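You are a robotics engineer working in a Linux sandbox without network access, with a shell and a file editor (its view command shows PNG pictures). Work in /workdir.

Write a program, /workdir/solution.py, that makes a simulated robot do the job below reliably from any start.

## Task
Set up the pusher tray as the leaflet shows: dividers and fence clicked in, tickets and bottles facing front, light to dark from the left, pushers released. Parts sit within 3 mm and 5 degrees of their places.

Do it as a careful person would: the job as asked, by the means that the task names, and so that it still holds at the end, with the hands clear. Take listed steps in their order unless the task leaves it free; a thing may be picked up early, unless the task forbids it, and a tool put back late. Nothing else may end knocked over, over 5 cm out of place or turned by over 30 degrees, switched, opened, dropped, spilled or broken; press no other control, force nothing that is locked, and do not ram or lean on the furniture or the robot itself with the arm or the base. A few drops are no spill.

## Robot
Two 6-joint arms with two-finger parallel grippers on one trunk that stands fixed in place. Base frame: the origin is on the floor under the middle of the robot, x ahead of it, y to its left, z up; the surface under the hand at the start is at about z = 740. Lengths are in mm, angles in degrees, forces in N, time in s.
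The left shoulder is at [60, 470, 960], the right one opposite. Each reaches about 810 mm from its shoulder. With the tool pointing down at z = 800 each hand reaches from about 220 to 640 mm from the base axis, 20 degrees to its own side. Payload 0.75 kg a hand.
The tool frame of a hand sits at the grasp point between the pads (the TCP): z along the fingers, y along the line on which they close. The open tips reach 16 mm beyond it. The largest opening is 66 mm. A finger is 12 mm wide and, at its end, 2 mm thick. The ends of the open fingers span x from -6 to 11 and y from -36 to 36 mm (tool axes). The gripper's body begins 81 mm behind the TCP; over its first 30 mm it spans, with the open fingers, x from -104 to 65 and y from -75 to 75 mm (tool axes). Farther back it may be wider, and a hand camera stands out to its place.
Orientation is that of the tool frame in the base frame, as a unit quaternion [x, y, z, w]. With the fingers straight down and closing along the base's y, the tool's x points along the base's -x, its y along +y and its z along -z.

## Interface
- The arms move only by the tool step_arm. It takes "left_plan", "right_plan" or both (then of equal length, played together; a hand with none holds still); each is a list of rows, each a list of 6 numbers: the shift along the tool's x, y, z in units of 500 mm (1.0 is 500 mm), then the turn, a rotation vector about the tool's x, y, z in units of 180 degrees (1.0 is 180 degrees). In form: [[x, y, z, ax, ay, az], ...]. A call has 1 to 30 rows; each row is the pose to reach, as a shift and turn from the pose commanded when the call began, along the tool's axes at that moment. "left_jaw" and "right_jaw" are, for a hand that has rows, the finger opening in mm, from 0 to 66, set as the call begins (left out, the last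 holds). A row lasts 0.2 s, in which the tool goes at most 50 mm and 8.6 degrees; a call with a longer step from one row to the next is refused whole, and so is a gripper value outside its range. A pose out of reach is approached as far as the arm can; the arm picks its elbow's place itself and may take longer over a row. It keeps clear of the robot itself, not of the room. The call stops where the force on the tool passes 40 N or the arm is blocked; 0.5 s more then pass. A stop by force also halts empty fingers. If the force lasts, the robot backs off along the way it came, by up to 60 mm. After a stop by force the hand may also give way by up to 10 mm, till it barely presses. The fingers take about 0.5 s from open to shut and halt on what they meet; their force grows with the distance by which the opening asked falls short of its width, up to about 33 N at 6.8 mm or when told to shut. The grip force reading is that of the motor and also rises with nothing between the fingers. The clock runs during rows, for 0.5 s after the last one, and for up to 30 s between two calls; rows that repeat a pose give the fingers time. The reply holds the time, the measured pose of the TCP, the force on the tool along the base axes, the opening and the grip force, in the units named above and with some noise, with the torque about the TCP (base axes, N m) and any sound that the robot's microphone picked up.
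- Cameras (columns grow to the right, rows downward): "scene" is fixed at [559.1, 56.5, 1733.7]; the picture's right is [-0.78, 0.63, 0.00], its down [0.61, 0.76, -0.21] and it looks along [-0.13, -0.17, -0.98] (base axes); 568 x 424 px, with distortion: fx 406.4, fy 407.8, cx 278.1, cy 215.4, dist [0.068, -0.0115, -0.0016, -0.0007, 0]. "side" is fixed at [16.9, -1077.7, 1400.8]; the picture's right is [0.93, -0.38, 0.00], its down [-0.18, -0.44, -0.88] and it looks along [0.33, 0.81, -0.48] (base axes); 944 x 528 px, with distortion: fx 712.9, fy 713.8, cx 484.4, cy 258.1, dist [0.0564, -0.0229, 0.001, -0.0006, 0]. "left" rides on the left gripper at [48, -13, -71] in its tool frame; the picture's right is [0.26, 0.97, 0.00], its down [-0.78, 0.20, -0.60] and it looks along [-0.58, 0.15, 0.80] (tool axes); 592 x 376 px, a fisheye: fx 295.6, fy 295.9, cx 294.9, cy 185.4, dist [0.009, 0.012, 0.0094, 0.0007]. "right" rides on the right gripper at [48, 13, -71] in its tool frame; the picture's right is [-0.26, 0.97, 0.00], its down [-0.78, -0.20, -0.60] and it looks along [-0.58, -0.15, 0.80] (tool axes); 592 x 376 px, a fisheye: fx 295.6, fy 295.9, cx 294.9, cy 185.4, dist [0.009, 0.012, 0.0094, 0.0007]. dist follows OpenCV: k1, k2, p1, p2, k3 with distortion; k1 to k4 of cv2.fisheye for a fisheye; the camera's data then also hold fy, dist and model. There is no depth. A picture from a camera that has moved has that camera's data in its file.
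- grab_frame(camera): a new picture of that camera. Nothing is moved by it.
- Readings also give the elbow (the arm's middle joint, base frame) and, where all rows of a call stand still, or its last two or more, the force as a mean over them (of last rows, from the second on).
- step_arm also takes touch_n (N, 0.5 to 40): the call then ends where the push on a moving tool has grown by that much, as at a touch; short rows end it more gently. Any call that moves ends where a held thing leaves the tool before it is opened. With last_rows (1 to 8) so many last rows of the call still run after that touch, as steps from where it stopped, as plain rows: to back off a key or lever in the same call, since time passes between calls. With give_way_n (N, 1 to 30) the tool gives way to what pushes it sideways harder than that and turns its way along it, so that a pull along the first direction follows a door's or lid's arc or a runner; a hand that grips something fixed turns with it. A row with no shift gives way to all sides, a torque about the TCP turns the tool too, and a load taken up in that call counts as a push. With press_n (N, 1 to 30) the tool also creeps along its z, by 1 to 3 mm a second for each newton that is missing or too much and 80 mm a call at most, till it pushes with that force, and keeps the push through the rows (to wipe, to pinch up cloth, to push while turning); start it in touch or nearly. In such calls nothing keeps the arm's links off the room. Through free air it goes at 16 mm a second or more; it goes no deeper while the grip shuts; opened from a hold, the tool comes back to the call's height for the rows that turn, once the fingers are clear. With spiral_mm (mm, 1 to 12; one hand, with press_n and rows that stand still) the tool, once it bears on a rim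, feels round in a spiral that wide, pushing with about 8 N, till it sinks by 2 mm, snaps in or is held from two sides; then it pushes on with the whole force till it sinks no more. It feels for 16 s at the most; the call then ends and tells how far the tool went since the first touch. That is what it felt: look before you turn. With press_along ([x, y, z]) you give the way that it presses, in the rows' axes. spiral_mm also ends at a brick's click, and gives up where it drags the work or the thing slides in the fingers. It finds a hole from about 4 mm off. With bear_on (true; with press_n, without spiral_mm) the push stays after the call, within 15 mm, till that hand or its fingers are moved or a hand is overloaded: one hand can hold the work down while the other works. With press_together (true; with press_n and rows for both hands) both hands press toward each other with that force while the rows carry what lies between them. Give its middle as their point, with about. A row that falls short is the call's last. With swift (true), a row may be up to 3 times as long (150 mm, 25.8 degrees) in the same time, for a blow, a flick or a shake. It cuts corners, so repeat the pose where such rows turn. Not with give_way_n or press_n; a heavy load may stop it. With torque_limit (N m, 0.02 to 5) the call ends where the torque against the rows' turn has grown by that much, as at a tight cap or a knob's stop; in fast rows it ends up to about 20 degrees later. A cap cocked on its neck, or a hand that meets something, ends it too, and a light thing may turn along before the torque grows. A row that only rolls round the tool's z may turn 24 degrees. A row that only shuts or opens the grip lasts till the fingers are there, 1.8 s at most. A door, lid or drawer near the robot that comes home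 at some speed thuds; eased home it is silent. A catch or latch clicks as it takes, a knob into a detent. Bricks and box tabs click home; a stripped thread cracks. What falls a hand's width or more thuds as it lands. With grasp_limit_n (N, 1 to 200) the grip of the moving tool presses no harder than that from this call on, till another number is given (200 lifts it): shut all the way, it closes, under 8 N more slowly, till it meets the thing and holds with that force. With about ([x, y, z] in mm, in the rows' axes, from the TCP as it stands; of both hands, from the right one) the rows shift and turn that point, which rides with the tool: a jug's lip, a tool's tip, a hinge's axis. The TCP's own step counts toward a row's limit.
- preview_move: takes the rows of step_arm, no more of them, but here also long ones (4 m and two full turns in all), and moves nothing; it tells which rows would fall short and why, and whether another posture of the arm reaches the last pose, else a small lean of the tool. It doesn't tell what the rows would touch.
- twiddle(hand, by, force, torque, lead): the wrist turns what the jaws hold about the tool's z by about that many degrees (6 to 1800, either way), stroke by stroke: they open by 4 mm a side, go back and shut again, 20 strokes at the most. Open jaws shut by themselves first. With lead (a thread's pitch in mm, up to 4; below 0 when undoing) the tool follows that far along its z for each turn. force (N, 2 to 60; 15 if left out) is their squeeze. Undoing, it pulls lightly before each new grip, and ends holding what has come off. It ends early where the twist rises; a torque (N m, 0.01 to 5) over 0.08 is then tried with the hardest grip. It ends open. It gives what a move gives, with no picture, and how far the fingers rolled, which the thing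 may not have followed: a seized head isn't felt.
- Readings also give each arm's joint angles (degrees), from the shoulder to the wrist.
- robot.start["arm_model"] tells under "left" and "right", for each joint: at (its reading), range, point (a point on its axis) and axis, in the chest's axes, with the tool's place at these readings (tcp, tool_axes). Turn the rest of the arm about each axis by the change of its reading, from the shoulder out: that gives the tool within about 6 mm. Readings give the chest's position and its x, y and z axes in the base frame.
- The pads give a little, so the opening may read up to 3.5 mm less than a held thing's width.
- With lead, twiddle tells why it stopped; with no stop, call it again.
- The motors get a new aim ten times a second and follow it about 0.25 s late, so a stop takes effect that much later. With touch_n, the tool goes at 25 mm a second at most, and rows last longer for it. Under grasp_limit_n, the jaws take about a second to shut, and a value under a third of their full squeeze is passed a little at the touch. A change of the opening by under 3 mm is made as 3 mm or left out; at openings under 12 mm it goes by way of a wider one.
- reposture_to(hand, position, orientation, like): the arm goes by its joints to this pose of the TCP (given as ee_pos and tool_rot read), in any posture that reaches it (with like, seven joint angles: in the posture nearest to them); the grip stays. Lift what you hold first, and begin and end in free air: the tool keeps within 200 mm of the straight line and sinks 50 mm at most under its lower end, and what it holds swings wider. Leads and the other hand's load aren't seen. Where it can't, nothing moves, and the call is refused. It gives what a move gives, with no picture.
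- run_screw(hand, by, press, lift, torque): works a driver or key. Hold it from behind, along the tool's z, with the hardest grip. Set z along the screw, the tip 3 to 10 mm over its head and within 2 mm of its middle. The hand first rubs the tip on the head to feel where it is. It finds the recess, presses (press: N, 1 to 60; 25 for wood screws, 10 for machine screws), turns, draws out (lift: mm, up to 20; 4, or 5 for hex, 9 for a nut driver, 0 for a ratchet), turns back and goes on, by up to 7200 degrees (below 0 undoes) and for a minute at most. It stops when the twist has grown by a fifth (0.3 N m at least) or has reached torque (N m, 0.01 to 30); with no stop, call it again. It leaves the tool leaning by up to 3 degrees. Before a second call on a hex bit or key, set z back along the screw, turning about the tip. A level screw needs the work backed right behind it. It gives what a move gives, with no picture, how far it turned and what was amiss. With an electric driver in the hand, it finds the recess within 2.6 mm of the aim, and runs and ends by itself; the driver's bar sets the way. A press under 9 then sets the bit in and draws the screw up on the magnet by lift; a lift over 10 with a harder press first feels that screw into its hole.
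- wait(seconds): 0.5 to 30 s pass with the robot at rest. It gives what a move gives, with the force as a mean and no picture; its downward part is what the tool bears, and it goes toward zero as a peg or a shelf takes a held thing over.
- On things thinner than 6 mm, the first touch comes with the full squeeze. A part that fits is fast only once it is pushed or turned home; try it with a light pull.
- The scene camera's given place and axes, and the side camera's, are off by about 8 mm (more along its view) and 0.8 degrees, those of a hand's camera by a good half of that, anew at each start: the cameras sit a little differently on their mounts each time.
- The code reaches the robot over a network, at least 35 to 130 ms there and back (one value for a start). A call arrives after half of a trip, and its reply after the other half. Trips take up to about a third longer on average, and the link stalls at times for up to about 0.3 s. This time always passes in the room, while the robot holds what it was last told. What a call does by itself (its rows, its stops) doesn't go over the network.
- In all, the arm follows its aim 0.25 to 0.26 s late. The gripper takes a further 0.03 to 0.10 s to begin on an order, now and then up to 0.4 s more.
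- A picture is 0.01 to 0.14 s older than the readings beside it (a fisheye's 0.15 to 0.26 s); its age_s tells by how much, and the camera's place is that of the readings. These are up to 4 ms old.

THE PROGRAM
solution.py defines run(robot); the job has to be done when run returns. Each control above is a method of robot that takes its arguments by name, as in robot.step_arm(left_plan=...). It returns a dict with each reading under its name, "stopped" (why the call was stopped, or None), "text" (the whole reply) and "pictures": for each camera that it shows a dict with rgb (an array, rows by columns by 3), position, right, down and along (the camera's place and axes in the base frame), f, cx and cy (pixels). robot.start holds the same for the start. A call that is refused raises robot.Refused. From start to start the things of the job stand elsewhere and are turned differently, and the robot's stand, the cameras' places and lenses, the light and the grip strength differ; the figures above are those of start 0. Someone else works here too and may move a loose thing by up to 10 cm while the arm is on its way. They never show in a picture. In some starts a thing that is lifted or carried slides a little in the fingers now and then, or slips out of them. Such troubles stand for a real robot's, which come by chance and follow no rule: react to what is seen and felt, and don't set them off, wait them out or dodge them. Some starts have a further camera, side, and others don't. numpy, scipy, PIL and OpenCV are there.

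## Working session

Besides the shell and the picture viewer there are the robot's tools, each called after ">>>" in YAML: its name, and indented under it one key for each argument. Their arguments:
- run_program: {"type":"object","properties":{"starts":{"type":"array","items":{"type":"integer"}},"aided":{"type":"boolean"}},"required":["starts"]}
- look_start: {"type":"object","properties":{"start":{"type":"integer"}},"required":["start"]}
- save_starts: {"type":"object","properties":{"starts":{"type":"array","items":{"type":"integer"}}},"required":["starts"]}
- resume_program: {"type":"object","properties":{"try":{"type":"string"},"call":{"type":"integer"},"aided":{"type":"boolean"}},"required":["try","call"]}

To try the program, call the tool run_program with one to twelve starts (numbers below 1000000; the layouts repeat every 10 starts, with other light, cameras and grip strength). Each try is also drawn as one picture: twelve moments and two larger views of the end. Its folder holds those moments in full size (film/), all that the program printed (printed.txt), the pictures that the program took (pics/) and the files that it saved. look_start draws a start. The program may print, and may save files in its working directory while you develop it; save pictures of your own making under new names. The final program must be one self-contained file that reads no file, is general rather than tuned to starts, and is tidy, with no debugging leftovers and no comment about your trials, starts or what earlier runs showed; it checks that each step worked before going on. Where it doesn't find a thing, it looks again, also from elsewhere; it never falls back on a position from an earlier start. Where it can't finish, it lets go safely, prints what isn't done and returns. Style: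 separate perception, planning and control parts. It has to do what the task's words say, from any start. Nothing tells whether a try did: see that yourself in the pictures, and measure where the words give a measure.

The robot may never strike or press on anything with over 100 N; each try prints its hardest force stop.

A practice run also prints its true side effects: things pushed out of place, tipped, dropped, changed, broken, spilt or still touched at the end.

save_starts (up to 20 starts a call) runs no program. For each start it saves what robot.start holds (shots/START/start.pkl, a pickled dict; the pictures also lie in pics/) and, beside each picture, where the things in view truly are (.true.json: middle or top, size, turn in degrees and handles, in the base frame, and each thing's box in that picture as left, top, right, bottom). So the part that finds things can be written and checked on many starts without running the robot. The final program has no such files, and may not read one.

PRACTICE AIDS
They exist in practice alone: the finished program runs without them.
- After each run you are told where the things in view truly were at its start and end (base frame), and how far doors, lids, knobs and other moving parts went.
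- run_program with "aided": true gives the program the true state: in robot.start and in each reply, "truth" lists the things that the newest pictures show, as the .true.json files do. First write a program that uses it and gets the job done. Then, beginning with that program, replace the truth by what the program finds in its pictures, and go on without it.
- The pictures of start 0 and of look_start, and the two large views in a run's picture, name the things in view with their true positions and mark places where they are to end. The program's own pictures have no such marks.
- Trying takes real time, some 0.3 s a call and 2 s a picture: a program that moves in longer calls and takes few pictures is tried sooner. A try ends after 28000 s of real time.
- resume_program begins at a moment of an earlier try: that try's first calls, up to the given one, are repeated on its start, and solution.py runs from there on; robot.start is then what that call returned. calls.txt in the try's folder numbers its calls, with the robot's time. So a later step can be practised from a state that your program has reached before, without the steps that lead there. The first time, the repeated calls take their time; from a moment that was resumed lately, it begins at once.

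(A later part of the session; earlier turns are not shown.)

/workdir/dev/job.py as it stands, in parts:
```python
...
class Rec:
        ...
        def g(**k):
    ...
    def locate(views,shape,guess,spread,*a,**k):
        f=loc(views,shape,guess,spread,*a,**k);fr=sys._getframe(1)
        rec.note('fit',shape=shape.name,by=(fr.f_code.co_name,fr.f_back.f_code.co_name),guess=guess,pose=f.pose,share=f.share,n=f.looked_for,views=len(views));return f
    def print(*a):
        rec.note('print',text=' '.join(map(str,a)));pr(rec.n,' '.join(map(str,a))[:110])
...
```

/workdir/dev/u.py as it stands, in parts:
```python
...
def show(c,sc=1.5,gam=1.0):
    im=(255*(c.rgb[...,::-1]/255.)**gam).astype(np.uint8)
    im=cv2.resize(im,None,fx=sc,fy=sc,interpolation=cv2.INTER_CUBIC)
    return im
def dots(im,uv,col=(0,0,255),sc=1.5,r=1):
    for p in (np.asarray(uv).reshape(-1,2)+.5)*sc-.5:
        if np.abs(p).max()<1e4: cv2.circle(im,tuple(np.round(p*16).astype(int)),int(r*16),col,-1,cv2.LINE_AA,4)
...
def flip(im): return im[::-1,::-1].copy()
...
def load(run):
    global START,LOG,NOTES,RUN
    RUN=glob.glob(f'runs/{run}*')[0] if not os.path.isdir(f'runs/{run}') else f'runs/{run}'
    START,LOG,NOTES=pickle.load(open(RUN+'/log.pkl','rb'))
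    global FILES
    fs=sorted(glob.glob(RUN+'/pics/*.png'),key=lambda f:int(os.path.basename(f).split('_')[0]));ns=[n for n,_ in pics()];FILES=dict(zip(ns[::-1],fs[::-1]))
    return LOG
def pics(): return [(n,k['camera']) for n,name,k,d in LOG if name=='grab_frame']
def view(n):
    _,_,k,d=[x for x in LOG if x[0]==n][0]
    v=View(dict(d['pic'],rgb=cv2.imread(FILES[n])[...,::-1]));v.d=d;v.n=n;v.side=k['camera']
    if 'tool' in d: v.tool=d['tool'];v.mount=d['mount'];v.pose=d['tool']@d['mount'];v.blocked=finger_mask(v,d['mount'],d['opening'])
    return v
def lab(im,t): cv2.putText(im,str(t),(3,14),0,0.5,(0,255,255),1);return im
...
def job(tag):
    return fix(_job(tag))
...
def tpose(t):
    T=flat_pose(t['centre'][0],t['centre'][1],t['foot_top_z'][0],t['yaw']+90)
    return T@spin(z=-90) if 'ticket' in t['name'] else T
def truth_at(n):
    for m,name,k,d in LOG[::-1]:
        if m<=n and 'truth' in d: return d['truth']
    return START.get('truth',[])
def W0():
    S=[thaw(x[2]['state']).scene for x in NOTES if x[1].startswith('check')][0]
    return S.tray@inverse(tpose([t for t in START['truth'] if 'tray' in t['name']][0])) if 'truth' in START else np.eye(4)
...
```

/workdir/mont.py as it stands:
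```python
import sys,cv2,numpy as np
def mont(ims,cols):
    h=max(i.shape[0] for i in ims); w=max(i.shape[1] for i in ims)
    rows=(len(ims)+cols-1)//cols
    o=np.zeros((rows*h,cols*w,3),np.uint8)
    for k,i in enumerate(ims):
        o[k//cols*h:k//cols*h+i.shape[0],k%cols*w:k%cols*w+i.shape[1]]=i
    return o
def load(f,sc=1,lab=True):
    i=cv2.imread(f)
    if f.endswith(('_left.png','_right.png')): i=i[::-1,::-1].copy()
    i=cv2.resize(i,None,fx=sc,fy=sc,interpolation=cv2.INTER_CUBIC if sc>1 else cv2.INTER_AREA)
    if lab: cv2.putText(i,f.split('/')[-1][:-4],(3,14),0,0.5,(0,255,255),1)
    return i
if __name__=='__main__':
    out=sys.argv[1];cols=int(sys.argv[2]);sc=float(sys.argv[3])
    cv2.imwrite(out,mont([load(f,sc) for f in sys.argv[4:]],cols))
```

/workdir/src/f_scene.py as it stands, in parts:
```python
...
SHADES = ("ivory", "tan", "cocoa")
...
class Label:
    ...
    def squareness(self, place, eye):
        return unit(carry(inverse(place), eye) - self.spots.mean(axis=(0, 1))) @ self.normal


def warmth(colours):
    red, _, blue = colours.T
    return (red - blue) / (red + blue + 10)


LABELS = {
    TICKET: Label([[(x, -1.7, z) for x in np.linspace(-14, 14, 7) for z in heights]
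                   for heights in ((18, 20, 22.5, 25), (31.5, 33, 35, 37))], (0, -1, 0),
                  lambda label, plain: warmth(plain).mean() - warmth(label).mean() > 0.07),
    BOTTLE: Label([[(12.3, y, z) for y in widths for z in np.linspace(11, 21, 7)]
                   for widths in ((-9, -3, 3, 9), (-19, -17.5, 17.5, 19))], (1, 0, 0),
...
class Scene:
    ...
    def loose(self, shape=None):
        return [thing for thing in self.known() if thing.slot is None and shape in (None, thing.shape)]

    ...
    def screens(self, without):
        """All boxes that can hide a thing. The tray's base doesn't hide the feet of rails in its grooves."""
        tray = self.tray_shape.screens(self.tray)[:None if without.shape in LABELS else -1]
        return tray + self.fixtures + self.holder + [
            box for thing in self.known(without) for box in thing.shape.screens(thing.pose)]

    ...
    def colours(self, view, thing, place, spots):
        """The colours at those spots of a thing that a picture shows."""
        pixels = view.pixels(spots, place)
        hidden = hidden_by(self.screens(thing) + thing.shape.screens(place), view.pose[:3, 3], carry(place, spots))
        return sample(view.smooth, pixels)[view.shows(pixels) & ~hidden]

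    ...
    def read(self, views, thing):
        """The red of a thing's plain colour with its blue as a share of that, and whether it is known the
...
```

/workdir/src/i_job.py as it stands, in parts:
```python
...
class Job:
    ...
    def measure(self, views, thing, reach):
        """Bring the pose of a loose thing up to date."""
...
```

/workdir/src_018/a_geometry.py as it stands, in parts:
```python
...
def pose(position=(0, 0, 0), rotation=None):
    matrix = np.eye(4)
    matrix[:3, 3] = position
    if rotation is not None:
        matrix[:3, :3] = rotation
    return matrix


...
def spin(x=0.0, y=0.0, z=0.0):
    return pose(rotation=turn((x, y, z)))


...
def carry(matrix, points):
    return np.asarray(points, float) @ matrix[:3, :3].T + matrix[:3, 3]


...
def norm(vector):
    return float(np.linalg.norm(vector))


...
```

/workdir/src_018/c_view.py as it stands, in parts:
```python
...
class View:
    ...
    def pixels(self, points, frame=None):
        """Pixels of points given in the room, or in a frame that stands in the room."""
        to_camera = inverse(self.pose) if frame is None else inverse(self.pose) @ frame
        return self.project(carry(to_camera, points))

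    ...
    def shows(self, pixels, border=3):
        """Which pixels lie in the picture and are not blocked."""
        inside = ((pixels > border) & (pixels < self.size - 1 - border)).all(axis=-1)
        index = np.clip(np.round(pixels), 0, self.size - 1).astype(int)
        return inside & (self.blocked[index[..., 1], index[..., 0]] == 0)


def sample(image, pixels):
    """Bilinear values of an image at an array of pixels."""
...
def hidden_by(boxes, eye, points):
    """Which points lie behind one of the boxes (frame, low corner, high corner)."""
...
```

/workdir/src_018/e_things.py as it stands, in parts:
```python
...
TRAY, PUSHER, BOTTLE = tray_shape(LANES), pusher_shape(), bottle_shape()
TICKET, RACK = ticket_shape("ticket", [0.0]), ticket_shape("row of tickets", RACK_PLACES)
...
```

>>> run_program:
  starts: [80,87,82]
  aided: true

```text
start 80: the program ran to its end; ended at 1450 s after 813 calls; force stops 0; side effects: none; picture: runs/019_start80/film.png
truly, at the start (base frame, mm): pusher tray middle [392.0, -78.0, 749.0], turned -89.0 degrees; ivory price ticket middle [304.0, 185.0, 766.0], turned -102.0 degrees; flat ivory foundation bottle middle [321.0, -239.0, 787.0], turned -73.0 degrees; flat ivory foundation bottle middle [421.0, -391.0, 787.0], turned -77.0 degrees; flat ivory foundation bottle middle [468.0, -303.0, 787.0], turned -112.0 degrees; tan price ticket middle [290.0, 117.0, 766.0], turned -102.0 degrees; flat tan foundation bottle middle [315.0, -303.0, 787.0], turned -100.0 degrees; flat tan foundation bottle middle [377.0, -241.0, 787.0], turned -86.0 degrees; flat tan foundation bottle middle [591.0, -313.0, 787.0], turned -78.0 degrees; cocoa price ticket middle [319.0, 254.0, 766.0], turned -102.0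 degrees; flat cocoa foundation bottle middle [332.0, -377.0, 787.0], turned -74.0 degrees; flat cocoa foundation bottle middle [380.0, -310.0, 787.0], turned -77.0 degrees; flat cocoa foundation bottle middle [554.0, -189.0, 787.0], turned -91.0 degrees; lane divider middle [514.0, 277.0, 759.0], turned -67.0 degrees; lane divider middle [507.0, 207.0, 759.0], turned -84.0 degrees; lane divider middle [492.0, 149.0, 759.0], turned -95.0 degrees
truly, at the end (base frame, mm): pusher tray middle [392.0, -78.0, 749.0], turned -89.0 degrees; ivory price ticket middle [292.0, -28.0, 767.0], turned -89.0 degrees; flat ivory foundation bottle middle [329.0, -28.0, 805.0], turned -89.0 degrees; flat ivory foundation bottle middle [381.0, -28.0, 805.0], turned -89.0 degrees; flat ivory foundation bottle middle [355.0, -27.0, 805.0], turned -89.0 degrees; tan price ticket middle [293.0, -79.0, 767.0], turned -89.0 degrees; flat tan foundation bottle middle [356.0, -80.0, 805.0], turned -89.0 degrees; flat tan foundation bottle middle [330.0, -81.0, 805.0], turned -89.0 degrees; flat tan foundation bottle middle [382.0, -80.0, 805.0], turned -89.0 degrees; cocoa price ticket middle [294.0, -131.0, 767.0], turned -89.0 degrees; flat cocoa foundation bottle middle [357.0, -133.0, 805.0], turned 91.0 degrees; flat cocoa foundation bottle middle [331.0, -130.0, 805.0], turned -89.0 degrees; flat cocoa foundation bottle middle [383.0, -132.0, 805.0], turned 91.0 degrees; lane divider middle [409.0, -52.0, 771.0], turned -89.0 degrees; lane divider middle [410.0, -104.0, 771.0], turned -89.0 degrees; lane divider middle [408.0, 0.0, 771.0], turned 91.0 degrees
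115 DROP divider [443.  89. 767.]
117 Trouble: made-up slip
133 find divider (array([444., 102., 744.]), 100, -3)
268 DROP fence [452. 221. 771.]
270 Trouble: made-up slip
285 find fence (array([425., 221., 744.]), 93, -87)
333 DROP cocoa ticket [474. 328. 770.]
335 Trouble: made-up slip
351 find cocoa ticket (array([487., 335., 743.]), 93, -81)
calls 813 cpu 350

start 87: the program ran to its end; ended at 1469 s after 786 calls; force stops 0; side effects: none; picture: runs/019_start87/film.png
truly, at the start (base frame, mm): pusher tray middle [469.0, -83.0, 749.0], turned -98.0 degrees; ivory price ticket middle [340.0, 211.0, 766.0], turned -80.0 degrees; flat ivory foundation bottle middle [301.0, -232.0, 787.0], turned -56.0 degrees; flat ivory foundation bottle middle [470.0, -401.0, 787.0], turned -74.0 degrees; flat ivory foundation bottle middle [564.0, -319.0, 787.0], turned -68.0 degrees; tan price ticket middle [352.0, 142.0, 766.0], turned -80.0 degrees; flat tan foundation bottle middle [367.0, -247.0, 787.0], turned -73.0 degrees; flat tan foundation bottle middle [445.0, -233.0, 787.0], turned -61.0 degrees; flat tan foundation bottle middle [558.0, -398.0, 787.0], turned -93.0 degrees; cocoa price ticket middle [328.0, 280.0, 766.0], turned -80.0 degrees; flat cocoa foundation bottle middle [360.0, -375.0, 787.0], turned -70.0 degrees; flat cocoa foundation bottle middle [491.0, -310.0, 787.0], turned -91.0 degrees; flat cocoa foundation bottle middle [501.0, -235.0, 787.0], turned -87.0 degrees; lane divider middle [564.0, 285.0, 759.0], turned -69.0 degrees; lane divider middle [573.0, 223.0, 759.0], turned -95.0 degrees; lane divider middle [504.0, 61.0, 759.0], turned -80.0 degrees
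truly, at the end (base frame, mm): pusher tray middle [469.0, -84.0, 749.0], turned -98.0 degrees; ivory price ticket middle [379.0, -17.0, 767.0], turned -98.0 degrees; flat ivory foundation bottle middle [415.0, -23.0, 805.0], turned -98.0 degrees; flat ivory foundation bottle middle [466.0, -31.0, 805.0], turned -98.0 degrees; flat ivory foundation bottle middle [441.0, -26.0, 805.0], turned -98.0 degrees; tan price ticket middle [371.0, -69.0, 767.0], turned -98.0 degrees; flat tan foundation bottle middle [433.0, -79.0, 805.0], turned -98.0 degrees; flat tan foundation bottle middle [407.0, -76.0, 805.0], turned -98.0 degrees; flat tan foundation bottle middle [459.0, -84.0, 805.0], turned -98.0 degrees; cocoa price ticket middle [364.0, -121.0, 767.0], turned -98.0 degrees; flat cocoa foundation bottle middle [451.0, -134.0, 805.0], turned 82.0 degrees; flat cocoa foundation bottle middle [426.0, -130.0, 805.0], turned 82.0 degrees; flat cocoa foundation bottle middle [400.0, -125.0, 805.0], turned 82.0 degrees; lane divider middle [490.0, -60.0, 771.0], turned -99.0 degrees; lane divider middle [482.0, -112.0, 771.0], turned -98.0 degrees; lane divider middle [475.0, -163.0, 771.0], turned -98.0 degrees
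114 DROP divider [496.  73. 769.]
116 Trouble: made-up slip
131 find divider (array([505.,  94., 743.]), 100, -24)
265 DROP fence [465. 131. 768.]
267 Trouble: made-up slip
282 find fence (array([435., 127., 742.]), 91, -89)
332 DROP cocoa ticket [443. 206. 769.]
334 Trouble: made-up slip
350 find cocoa ticket (array([411., 200., 741.]), 89, -81)
368 high tan ticket 10.9
374 high tan ticket 6.7
399 high ivory ticket 6.3
calls 786 cpu 405

start 82: the program ran to its end; ended at 1437 s after 799 calls; force stops 0; side effects: none; picture: runs/019_start82/film.png
truly, at the start (base frame, mm): pusher tray middle [441.0, -39.0, 749.0], turned -89.0 degrees; ivory price ticket middle [284.0, 122.0, 766.0], turned -88.0 degrees; flat ivory foundation bottle middle [343.0, -189.0, 787.0], turned -115.0 degrees; flat ivory foundation bottle middle [438.0, -403.0, 787.0], turned -74.0 degrees; flat ivory foundation bottle middle [597.0, -312.0, 787.0], turned -103.0 degrees; tan price ticket middle [287.0, 52.0, 766.0], turned -88.0 degrees; flat tan foundation bottle middle [306.0, -275.0, 787.0], turned -59.0 degrees; flat tan foundation bottle middle [402.0, -215.0, 787.0], turned -75.0 degrees; flat tan foundation bottle middle [476.0, -296.0, 787.0], turned -86.0 degrees; cocoa price ticket middle [281.0, 192.0, 766.0], turned -88.0 degrees; flat cocoa foundation bottle middle [281.0, -351.0, 787.0], turned -104.0 degrees; flat cocoa foundation bottle middle [400.0, -312.0, 787.0], turned -92.0 degrees; flat cocoa foundation bottle middle [529.0, -194.0, 787.0], turned -99.0 degrees; lane divider middle [516.0, 264.0, 759.0], turned -77.0 degrees; lane divider middle [560.0, 188.0, 759.0], turned -93.0 degrees; lane divider middle [496.0, 140.0, 759.0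], turned -86.0 degrees
truly, at the end (base frame, mm): pusher tray middle [441.0, -39.0, 749.0], turned -89.0 degrees; ivory price ticket middle [341.0, 12.0, 767.0], turned -89.0 degrees; flat ivory foundation bottle middle [377.0, 11.0, 805.0], turned -89.0 degrees; flat ivory foundation bottle middle [429.0, 13.0, 805.0], turned -89.0 degrees; flat ivory foundation bottle middle [403.0, 12.0, 805.0], turned -89.0 degrees; tan price ticket middle [341.0, -40.0, 767.0], turned -89.0 degrees; flat tan foundation bottle middle [404.0, -39.0, 805.0], turned -89.0 degrees; flat tan foundation bottle middle [378.0, -40.0, 805.0], turned -89.0 degrees; flat tan foundation bottle middle [430.0, -41.0, 805.0], turned -89.0 degrees; cocoa price ticket middle [342.0, -93.0, 767.0], turned -89.0 degrees; flat cocoa foundation bottle middle [405.0, -92.0, 805.0], turned -89.0 degrees; flat cocoa foundation bottle middle [431.0, -92.0, 805.0], turned 91.0 degrees; flat cocoa foundation bottle middle [379.0, -94.0, 805.0], turned 91.0 degrees; lane divider middle [457.0, 39.0, 771.0], turned -90.0 degrees; lane divider middle [457.0, -13.0, 771.0], turned -90.0 degrees; lane divider middle [458.0, -65.0, 771.0], turned -89.0 degrees
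115 DROP divider [ 349. -272.  855.]
117 Trouble: made-up slip
129 find divider (array([ 363., -319.,  758.]), 0, -114)
280 DROP fence [345. 299. 771.]
282 Trouble: made-up slip
297 find fence (array([322., 291., 744.]), 93, -79)
364 DROP cocoa ticket [420. 147. 771.]
366 Trouble: made-up slip
382 find cocoa ticket (array([448., 164., 743.]), 94, -88)
calls 799 cpu 337
```

```bash
cd /workdir && cat > dev/n12.py <<'X'
exec(open('/workdir/dev/u.py').read())
ims=[]
for r in sys.argv[1:]:
    load(r);W=W0();P=[n for n,c in pics()]
    for n,t,k in NOTES:
        if t=='identify' and 'bottle' in k['thing']:
            m=[p for p in P if p>n][0];v=view(m);c=[W@tpose(x) for x in truth_at(m) if 'bottle' in x['name']];T=min(c,key=lambda T:norm((T-k['pose'])[:3,3]))
            T=locate([v],BOTTLE,T,(2,2,1,.3,.3,1)).pose;L=LABELS[BOTTLE];Q=max((T,T@spin(z=180)),key=lambda p:L.squareness(p,v.pose[:3,3]))
            px=[v.pixels(s,Q) for s in L.spots];cs=[sample(v.smooth,p) for p in px];sc=3;im=show(v,sc);dots(im,px[0],(0,0,255),sc,1);dots(im,px[1],(0,255,0),sc,1)
            c=v.pixels([(0,0,40)],T)[0];x,y=(np.clip(c-(55,65),0,v.size-(110,130))*sc).astype(int);im=flip(im[y:y+130*sc,x:x+110*sc])
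            ims.append(lab(im,'%s %s %s %.2f sq%.2f'%(r[-2:],k['thing'][:5],'front' if Q is not T else 'BACK',np.abs(cs[0]-cs[1].mean(0)).mean()/(cs[1].mean()+10),L.squareness(Q,v.pose[:3,3]))))
cv2.imwrite('v/a.png',mont(ims[:15],5));print(len(ims))
X
python3 dev/n12.py 019_start80 019_start87 019_start82 018_start60
```

```text
18
```

View /workdir/v/a.png

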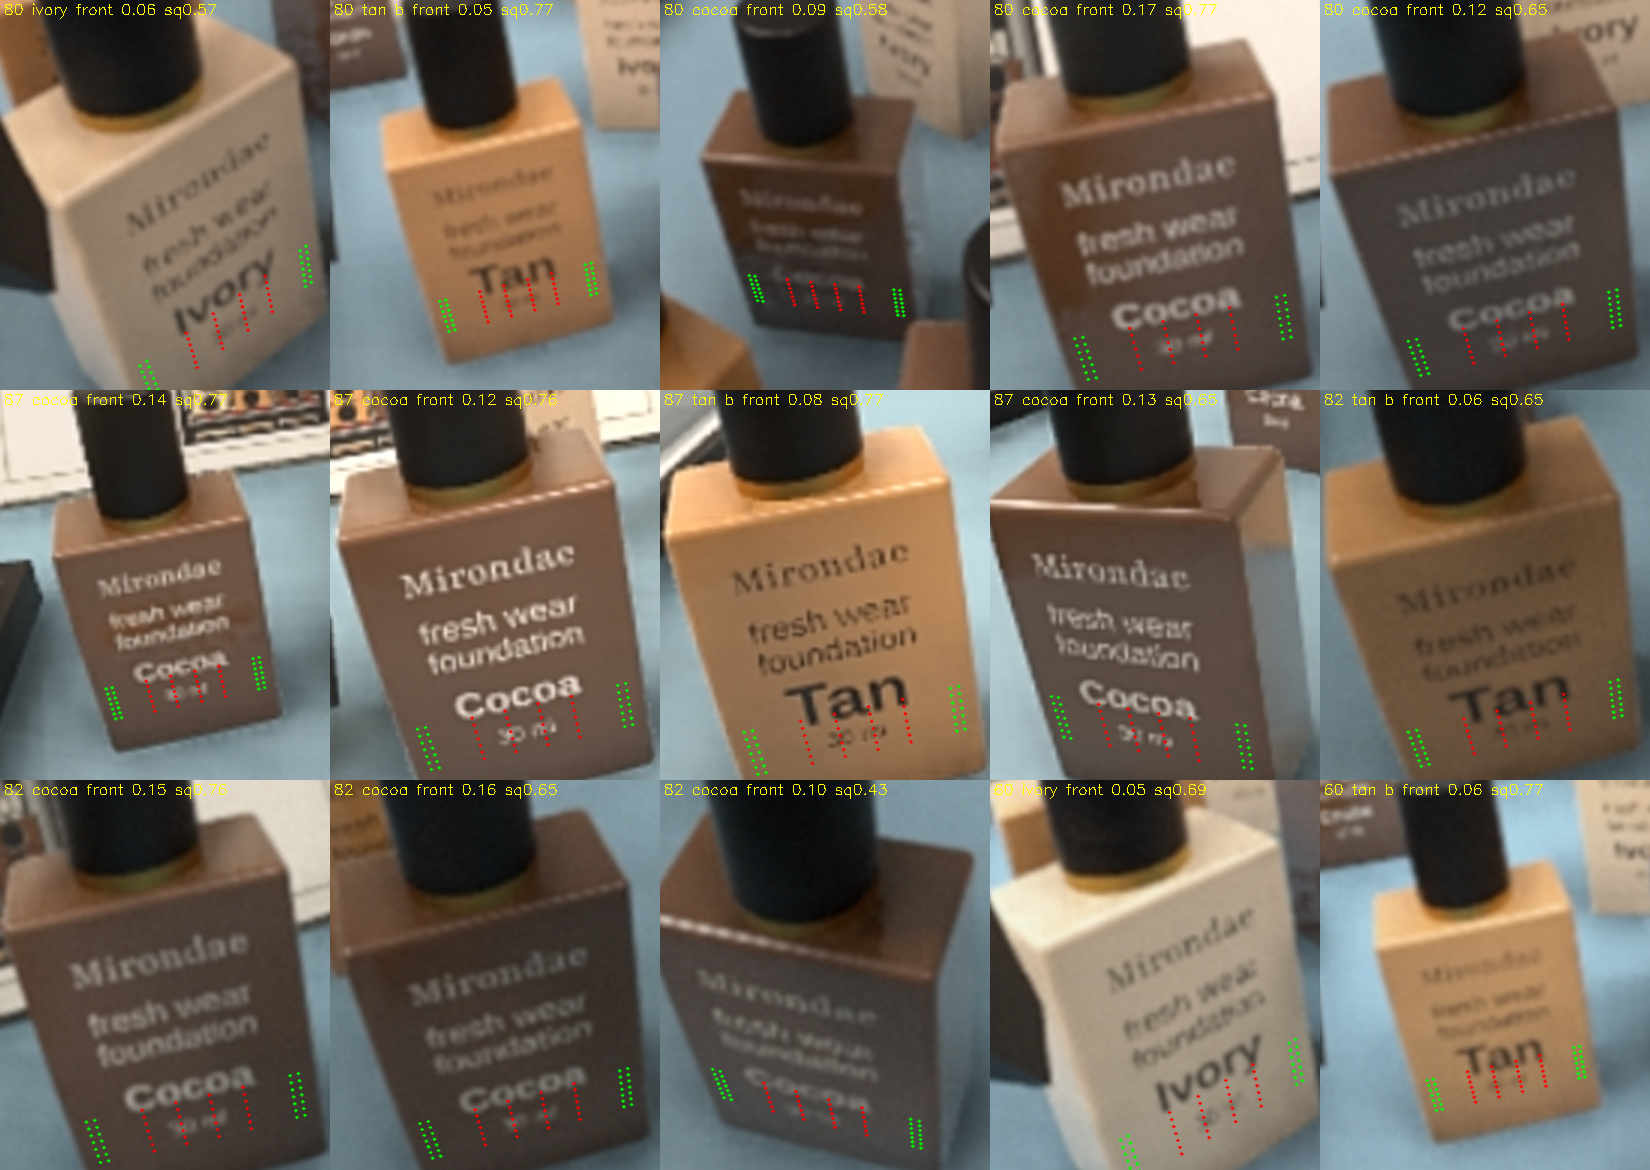

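```bash
cd /workdir && cat > dev/n13.py <<'X'
exec(open('/workdir/dev/u.py').read())
D=[];G=np.stack(np.meshgrid([12.3],np.arange(-22,22.1,.5),np.arange(60,-.1,-.5),indexing='ij'),-1)[0].transpose(1,0,2)
for r in sorted(sum((glob.glob(f'runs/{p}_*') for p in sys.argv[2:]),[])):
    load(os.path.basename(r));W=W0();L=LABELS[BOTTLE]
    for n,name,k,d in LOG:
        if name!='grab_frame' or 'truth' not in d or 'tool' not in d or not {'scan','identify','overview','step_back'}&set(d['stack']) or 'calibrate' in d['stack']: continue
        B=[(t['name'].split()[1],W@tpose(t)) for t in d['truth'] if 'bottle' in t['name'] and t['foot_top_z'][1]-t['foot_top_z'][0]>85];v=None;eye=(d['tool']@d['mount'])[:3,3]
        for sh,T in B:
            for back,Q in ((1,T),(0,T@spin(z=180))):
                sq=L.squareness(Q,eye)
                if sq<.35 or norm(eye-T[:3,3])>420: continue
                if v is None: v=view(n)
                boxes=[b for _,O in B if O is not T for b in BOTTLE.screens(O)]+TRAY.screens(W@tpose([t for t in START['truth'] if 'tray' in t['name']][0]))
                pts=G[4:-4:8,4:-4:8].reshape(-1,3);vis=v.shows(v.pixels(pts,Q))&~hidden_by(boxes,eye,carry(Q,pts))
                if vis.mean()<.6: continue
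                f=locate([v],BOTTLE,Q,(2,2,1,.3,.3,1),boxes,3)
                if f.share<.3: continue
                Q=f.pose;g=G.reshape(-1,3);ok=(v.shows(v.pixels(g,Q))&~hidden_by(boxes,eye,carry(Q,g))).reshape(G.shape[:2])
                D.append(dict(run=r[5:],n=n,shade=sh,back=back,sq=sq,dist=norm(eye-carry(Q,(12,0,30))),im=sample(v.smooth,v.pixels(G,Q)).astype(np.uint8),ok=ok,by=[s for s in d['stack'] if s in('scan','identify','overview','step_back')][0],intray=Q[2,3]>750))
pickle.dump(D,open(sys.argv[1],'wb'));print(len(D),sum(d['back'] for d in D))
X
(python3 dev/n13.py v/faces_a.pkl 015 019 > /tmp/o1 2>&1 &); python3 dev/n13.py v/faces_b.pkl 018; sleep 25; cat /tmp/o1
```

```text
633 11
771 27
```

```bash
cd /workdir && python3 - <<'X'
exec(open('/workdir/dev/u.py').read())
D=sum((pickle.load(open(f'v/faces_{x}.pkl','rb')) for x in 'ab'),[])
def t(d):
    im=d['im'][:,::-1,::-1].copy();im[~d['ok'][:,::-1]]//=4;return lab(cv2.resize(im,None,fx=1.6,fy=1.6),'%s %.2f %d'%(d['run'][-2:],d['sq'],d['dist']))
B=[d for d in D if d['back']];Fr=[d for d in D if not d['back'] and d['by']=='scan'][::28]
cv2.imwrite('v/a.png',mont([t(d) for d in B+Fr[:22]],12))
X
```

```text
(no output)
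```

View /workdir/v/a.png

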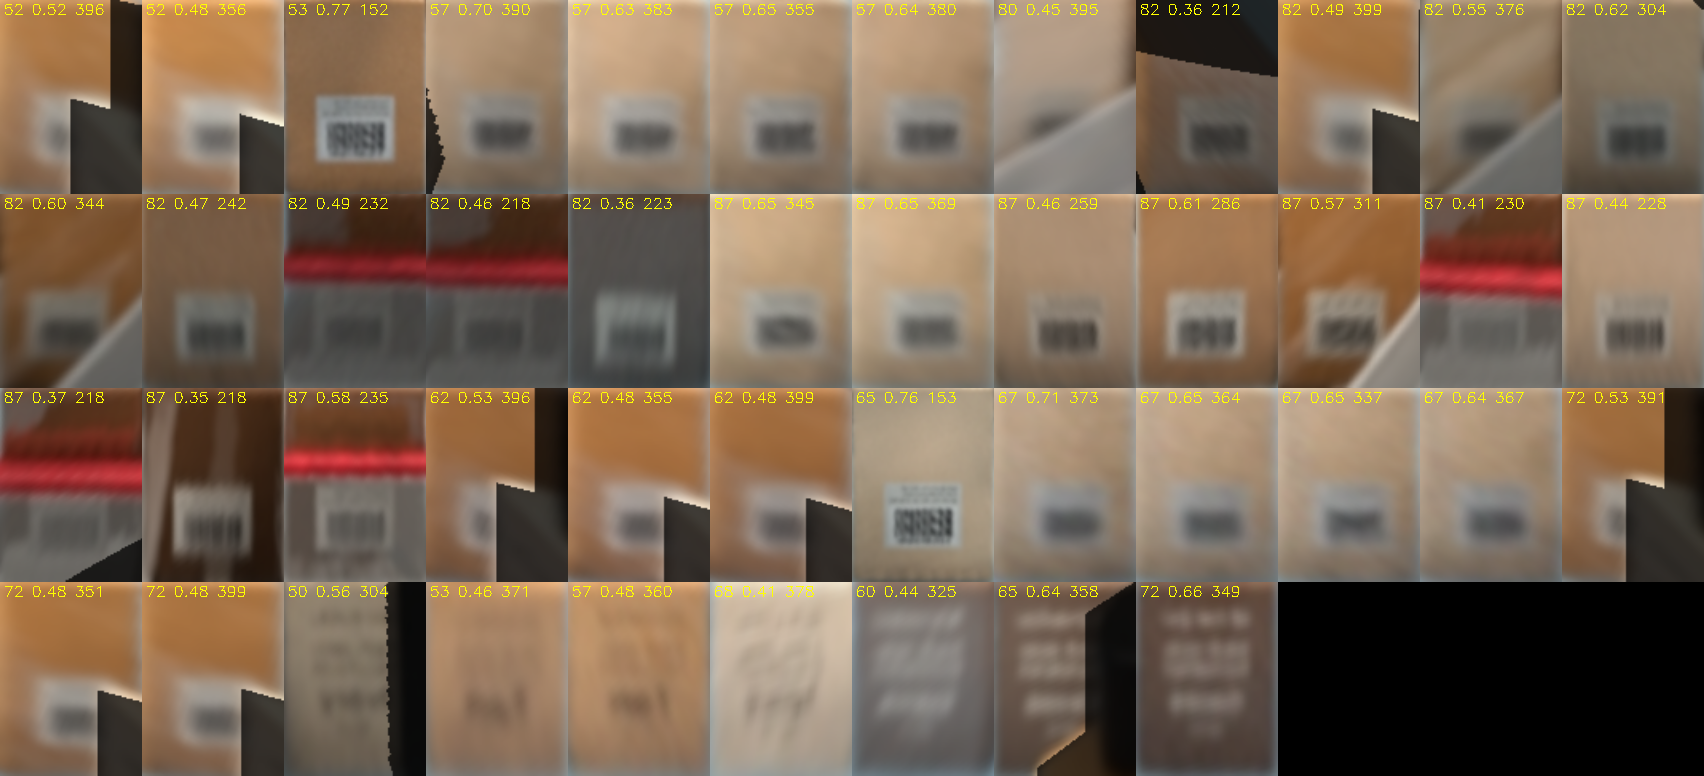

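```bash
cd /workdir && cat > dev/n14.py <<'X'
exec(open('/workdir/dev/u.py').read())
D=sum((pickle.load(open(f'v/faces_{x}.pkl','rb')) for x in 'ab'),[])
def band(d,ys,zs):
    i=np.array([[round((60-z)*2),round((y+22)*2)] for y in ys for z in zs]);ok=d['ok'][i[:,0],i[:,1]];return d['im'][i[:,0],i[:,1]][ok].astype(float) if ok.sum()>=18 else None
ys=np.linspace(-7.5,7.5,7);R=[]
for d in D:
    L,M,U=(band(d,ys,z) for z in ((14,15.5,17,18.5),(24.5,26,27.5,29),(33,36,39,42)))
    if L is None or M is None or U is None or (d['intray'] and d['by']!='identify'): continue
    l,m,u=(x.mean(0) for x in (L,M,U));g=lambda c:c.mean();b=lambda c:c[2]
    R.append((d['back'],d['shade'],d['by'],(g(m)-g(l))/(g(m)+10),(b(m)-b(u))/(b(m)+10),(b(m)-b(l))/(b(m)+10),(g(u)-g(l))/(g(m)+10),d['dist'],d['run'],d['n']))
for back in (0,1):
  for sh in SHADES:
    r=np.array([x[3:7] for x in R if x[0]==back and x[1]==sh])
    if len(r): print(back,sh,len(r),'\n',np.percentile(r,[0,2,50,98,100],axis=0).T.round(2).tolist())
for x in R:
    if x[0]:print(x[1],np.round(x[3:8],2))
X
python3 dev/n14.py
```

```text
0 ivory 289 
 [[-0.13, -0.07, 0.0, 0.05, 0.06], [-0.14, -0.09, -0.05, 0.01, 0.02], [-0.17, -0.09, 0.0, 0.05, 0.06], [-0.02, 0.0, 0.06, 0.11, 0.16]]
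0 tan 386 
 [[-0.33, -0.15, -0.0, 0.08, 0.52], [-0.41, -0.14, -0.04, 0.05, 0.14], [-0.6, -0.28, -0.01, 0.08, 0.4], [-0.23, -0.05, 0.07, 0.18, 0.63]]
0 cocoa 433 
 [[-0.31, -0.07, 0.06, 0.19, 0.27], [-0.8, -0.34, -0.12, 0.03, 0.14], [-0.41, -0.2, 0.05, 0.19, 0.29], [-0.2, 0.03, 0.19, 0.32, 0.86]]
1 ivory 14 
 [[0.3, 0.3, 0.33, 0.37, 0.37], [0.01, 0.01, 0.12, 0.14, 0.14], [0.28, 0.28, 0.31, 0.35, 0.35], [0.32, 0.33, 0.36, 0.44, 0.44]]
1 tan 10 
 [[0.24, 0.24, 0.28, 0.37, 0.38], [0.11, 0.14, 0.44, 0.5, 0.5], [0.22, 0.22, 0.26, 0.35, 0.36], [0.02, 0.02, 0.04, 0.23, 0.23]]
1 cocoa 1 
 [[0.23, 0.23, 0.23, 0.23, 0.23], [0.27, 0.27, 0.27, 0.27, 0.27], [0.22, 0.22, 0.22, 0.22, 0.22], [-0.02, -0.02, -0.02, -0.02, -0.02]]
tan [  0.27   0.45   0.25   0.05 356.37]
tan [  0.29   0.41   0.28   0.08 152.46]
ivory [  0.32   0.13   0.31   0.35 390.46]
ivory [  0.35   0.14   0.34   0.36 383.44]
ivory [  0.34   0.14   0.33   0.36 355.12]
ivory [  0.32   0.13   0.31   0.35 380.12]
tan [  0.24   0.11   0.22   0.21 213.  ]
tan [  0.24   0.43   0.22   0.02 399.21]
ivory [  0.36   0.03   0.33   0.44 304.33]
tan [  0.32   0.26   0.28   0.21 242.54]
cocoa [  0.23   0.27   0.22  -0.02 223.46]
ivory [  0.32   0.12   0.31   0.36 345.2 ]
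ivory [  0.33   0.12   0.31   0.36 369.87]
ivory [  0.37   0.01   0.35   0.44 259.34]
tan [  0.38   0.35   0.36   0.23 286.95]
ivory [  0.37   0.02   0.35   0.43 228.66]
tan [  0.29   0.49   0.27   0.04 355.4 ]
tan [  0.27   0.48   0.25   0.03 399.71]
ivory [  0.36   0.09   0.35   0.4  153.08]
ivory [  0.31   0.13   0.3    0.33 373.43]
ivory [  0.31   0.11   0.3    0.35 364.13]
ivory [  0.3    0.12   0.28   0.32 337.7 ]
ivory [  0.3    0.11   0.28   0.34 367.9 ]
tan [  0.27   0.5    0.25   0.02 351.44]
tan [  0.29   0.49   0.27   0.04 399.21]
```

```bash
cd /workdir && cat >> dev/n14.py <<'X'
print('---')
for back in (0,1):
    s=np.array([x[3]+x[4] for x in R if x[0]==back]);print(np.sort(s)[[0,1,2,3,-8,-7,-6,-5,-4,-3,-2,-1]])
print([(x[1],x[2],x[8],x[9],round(x[3],2),round(x[4],2)) for x in R if not x[0] and x[3]+x[4]>.15])
X
python3 dev/n14.py | sed -n '/---/,$p' | sed 's/np.float64//g'
cat > dev/n15.py <<'X'
exec(open('/workdir/dev/u.py').read())
R=[]
for r in sorted(sum((glob.glob(f'runs/{p}_*') for p in sys.argv[1:]),[])):
    load(os.path.basename(r));W=W0();L=LABELS[TICKET];S=job('divider 4').scene if any(t=='check divider 4' for _,t,_ in NOTES) else None
    if S is None: continue
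    n0=[x[0] for x in NOTES if x[1]=='check divider 4'][0]
    for n,name,k,d in LOG:
        if name=='grab_frame' and 'scan' in d['stack'] and k['camera']=='left' and n<=n0:
            v=view(n)
            for t in S.loose(TICKET):
                f=S.measure([v],t,(2,2,1,.3,.3,1),3)
                if f.share>.3:
                    for fl,p in enumerate((f.pose,f.pose@spin(z=180))):
                        cs=[S.colours(v,t,p,s) for s in L.spots]
                        if L.squareness(p,v.pose[:3,3])>.35 and min(map(len,cs))>=18: R.append((fl,t.shade,warmth(cs[1]).mean()-warmth(cs[0]).mean(),t.faced))
for fl in (0,1):
    for sh in SHADES:
        s=np.sort([x[2] for x in R if x[0]==fl and x[1]==sh])
        if len(s): print(fl,sh,len(s),s[:4],np.median(s).round(2),s[-4:])
print(np.mean([x[3] for x in R]))
X
python3 dev/n15.py 015 018
```

```text
---
[-0.86 -0.65 -0.51 -0.49  0.19  0.29  0.3   0.35  0.41  0.43  0.44  0.45]
[0.35 0.38 0.38 0.39 0.67 0.7  0.72 0.73 0.75 0.77 0.77 0.77]
[('cocoa', 'step_back', '015_start51', 216, (0.21), (-0.01)), ('tan', 'identify', '015_start58', 454, (0.52), (-0.07)), ('cocoa', 'identify', '015_start58', 454, (0.22), (0.14)), ('cocoa', 'identify', '015_start58', 482, (0.23), (0.07)), ('tan', 'identify', '015_start68', 472, (0.5), (-0.07)), ('cocoa', 'identify', '019_start82', 474, (0.19), (-0.0)), ('cocoa', 'step_back', '018_start67', 457, (0.19), (-0.01)), ('cocoa', 'identify', '018_start67', 483, (0.27), (0.14)), ('cocoa', 'identify', '018_start69', 326, (0.27), (0.03)), ('tan', 'identify', '018_start78', 449, (0.51), (-0.07))]
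0 ivory 19 [0.09 0.1  0.1  0.1 ] 0.12 [0.12 0.12 0.12 0.12]
0 tan 10 [0.25 0.27 0.27 0.28] 0.28 [0.3  0.31 0.31 0.31]
0 cocoa 24 [0.16 0.17 0.18 0.18] 0.2 [0.21 0.21 0.21 0.21]
1.0
```

```bash
cd /workdir && cat >> dev/n14.py <<'X'
K=[(x[8],x[9],x[1]) for x in R if not x[0] and x[3]+x[4]>.15]
cv2.imwrite('v/a.png',mont([lab(cv2.resize(d['im'][:,::-1,::-1].copy(),None,fx=1.5,fy=1.5),'%s %.2f %d'%(d['run'][-2:],d['sq'],d['dist'])) for d in D if (d['run'],d['n'],d['shade']) in K],10))
X
python3 dev/n14.py >/dev/null
```

```text
(no output)
```

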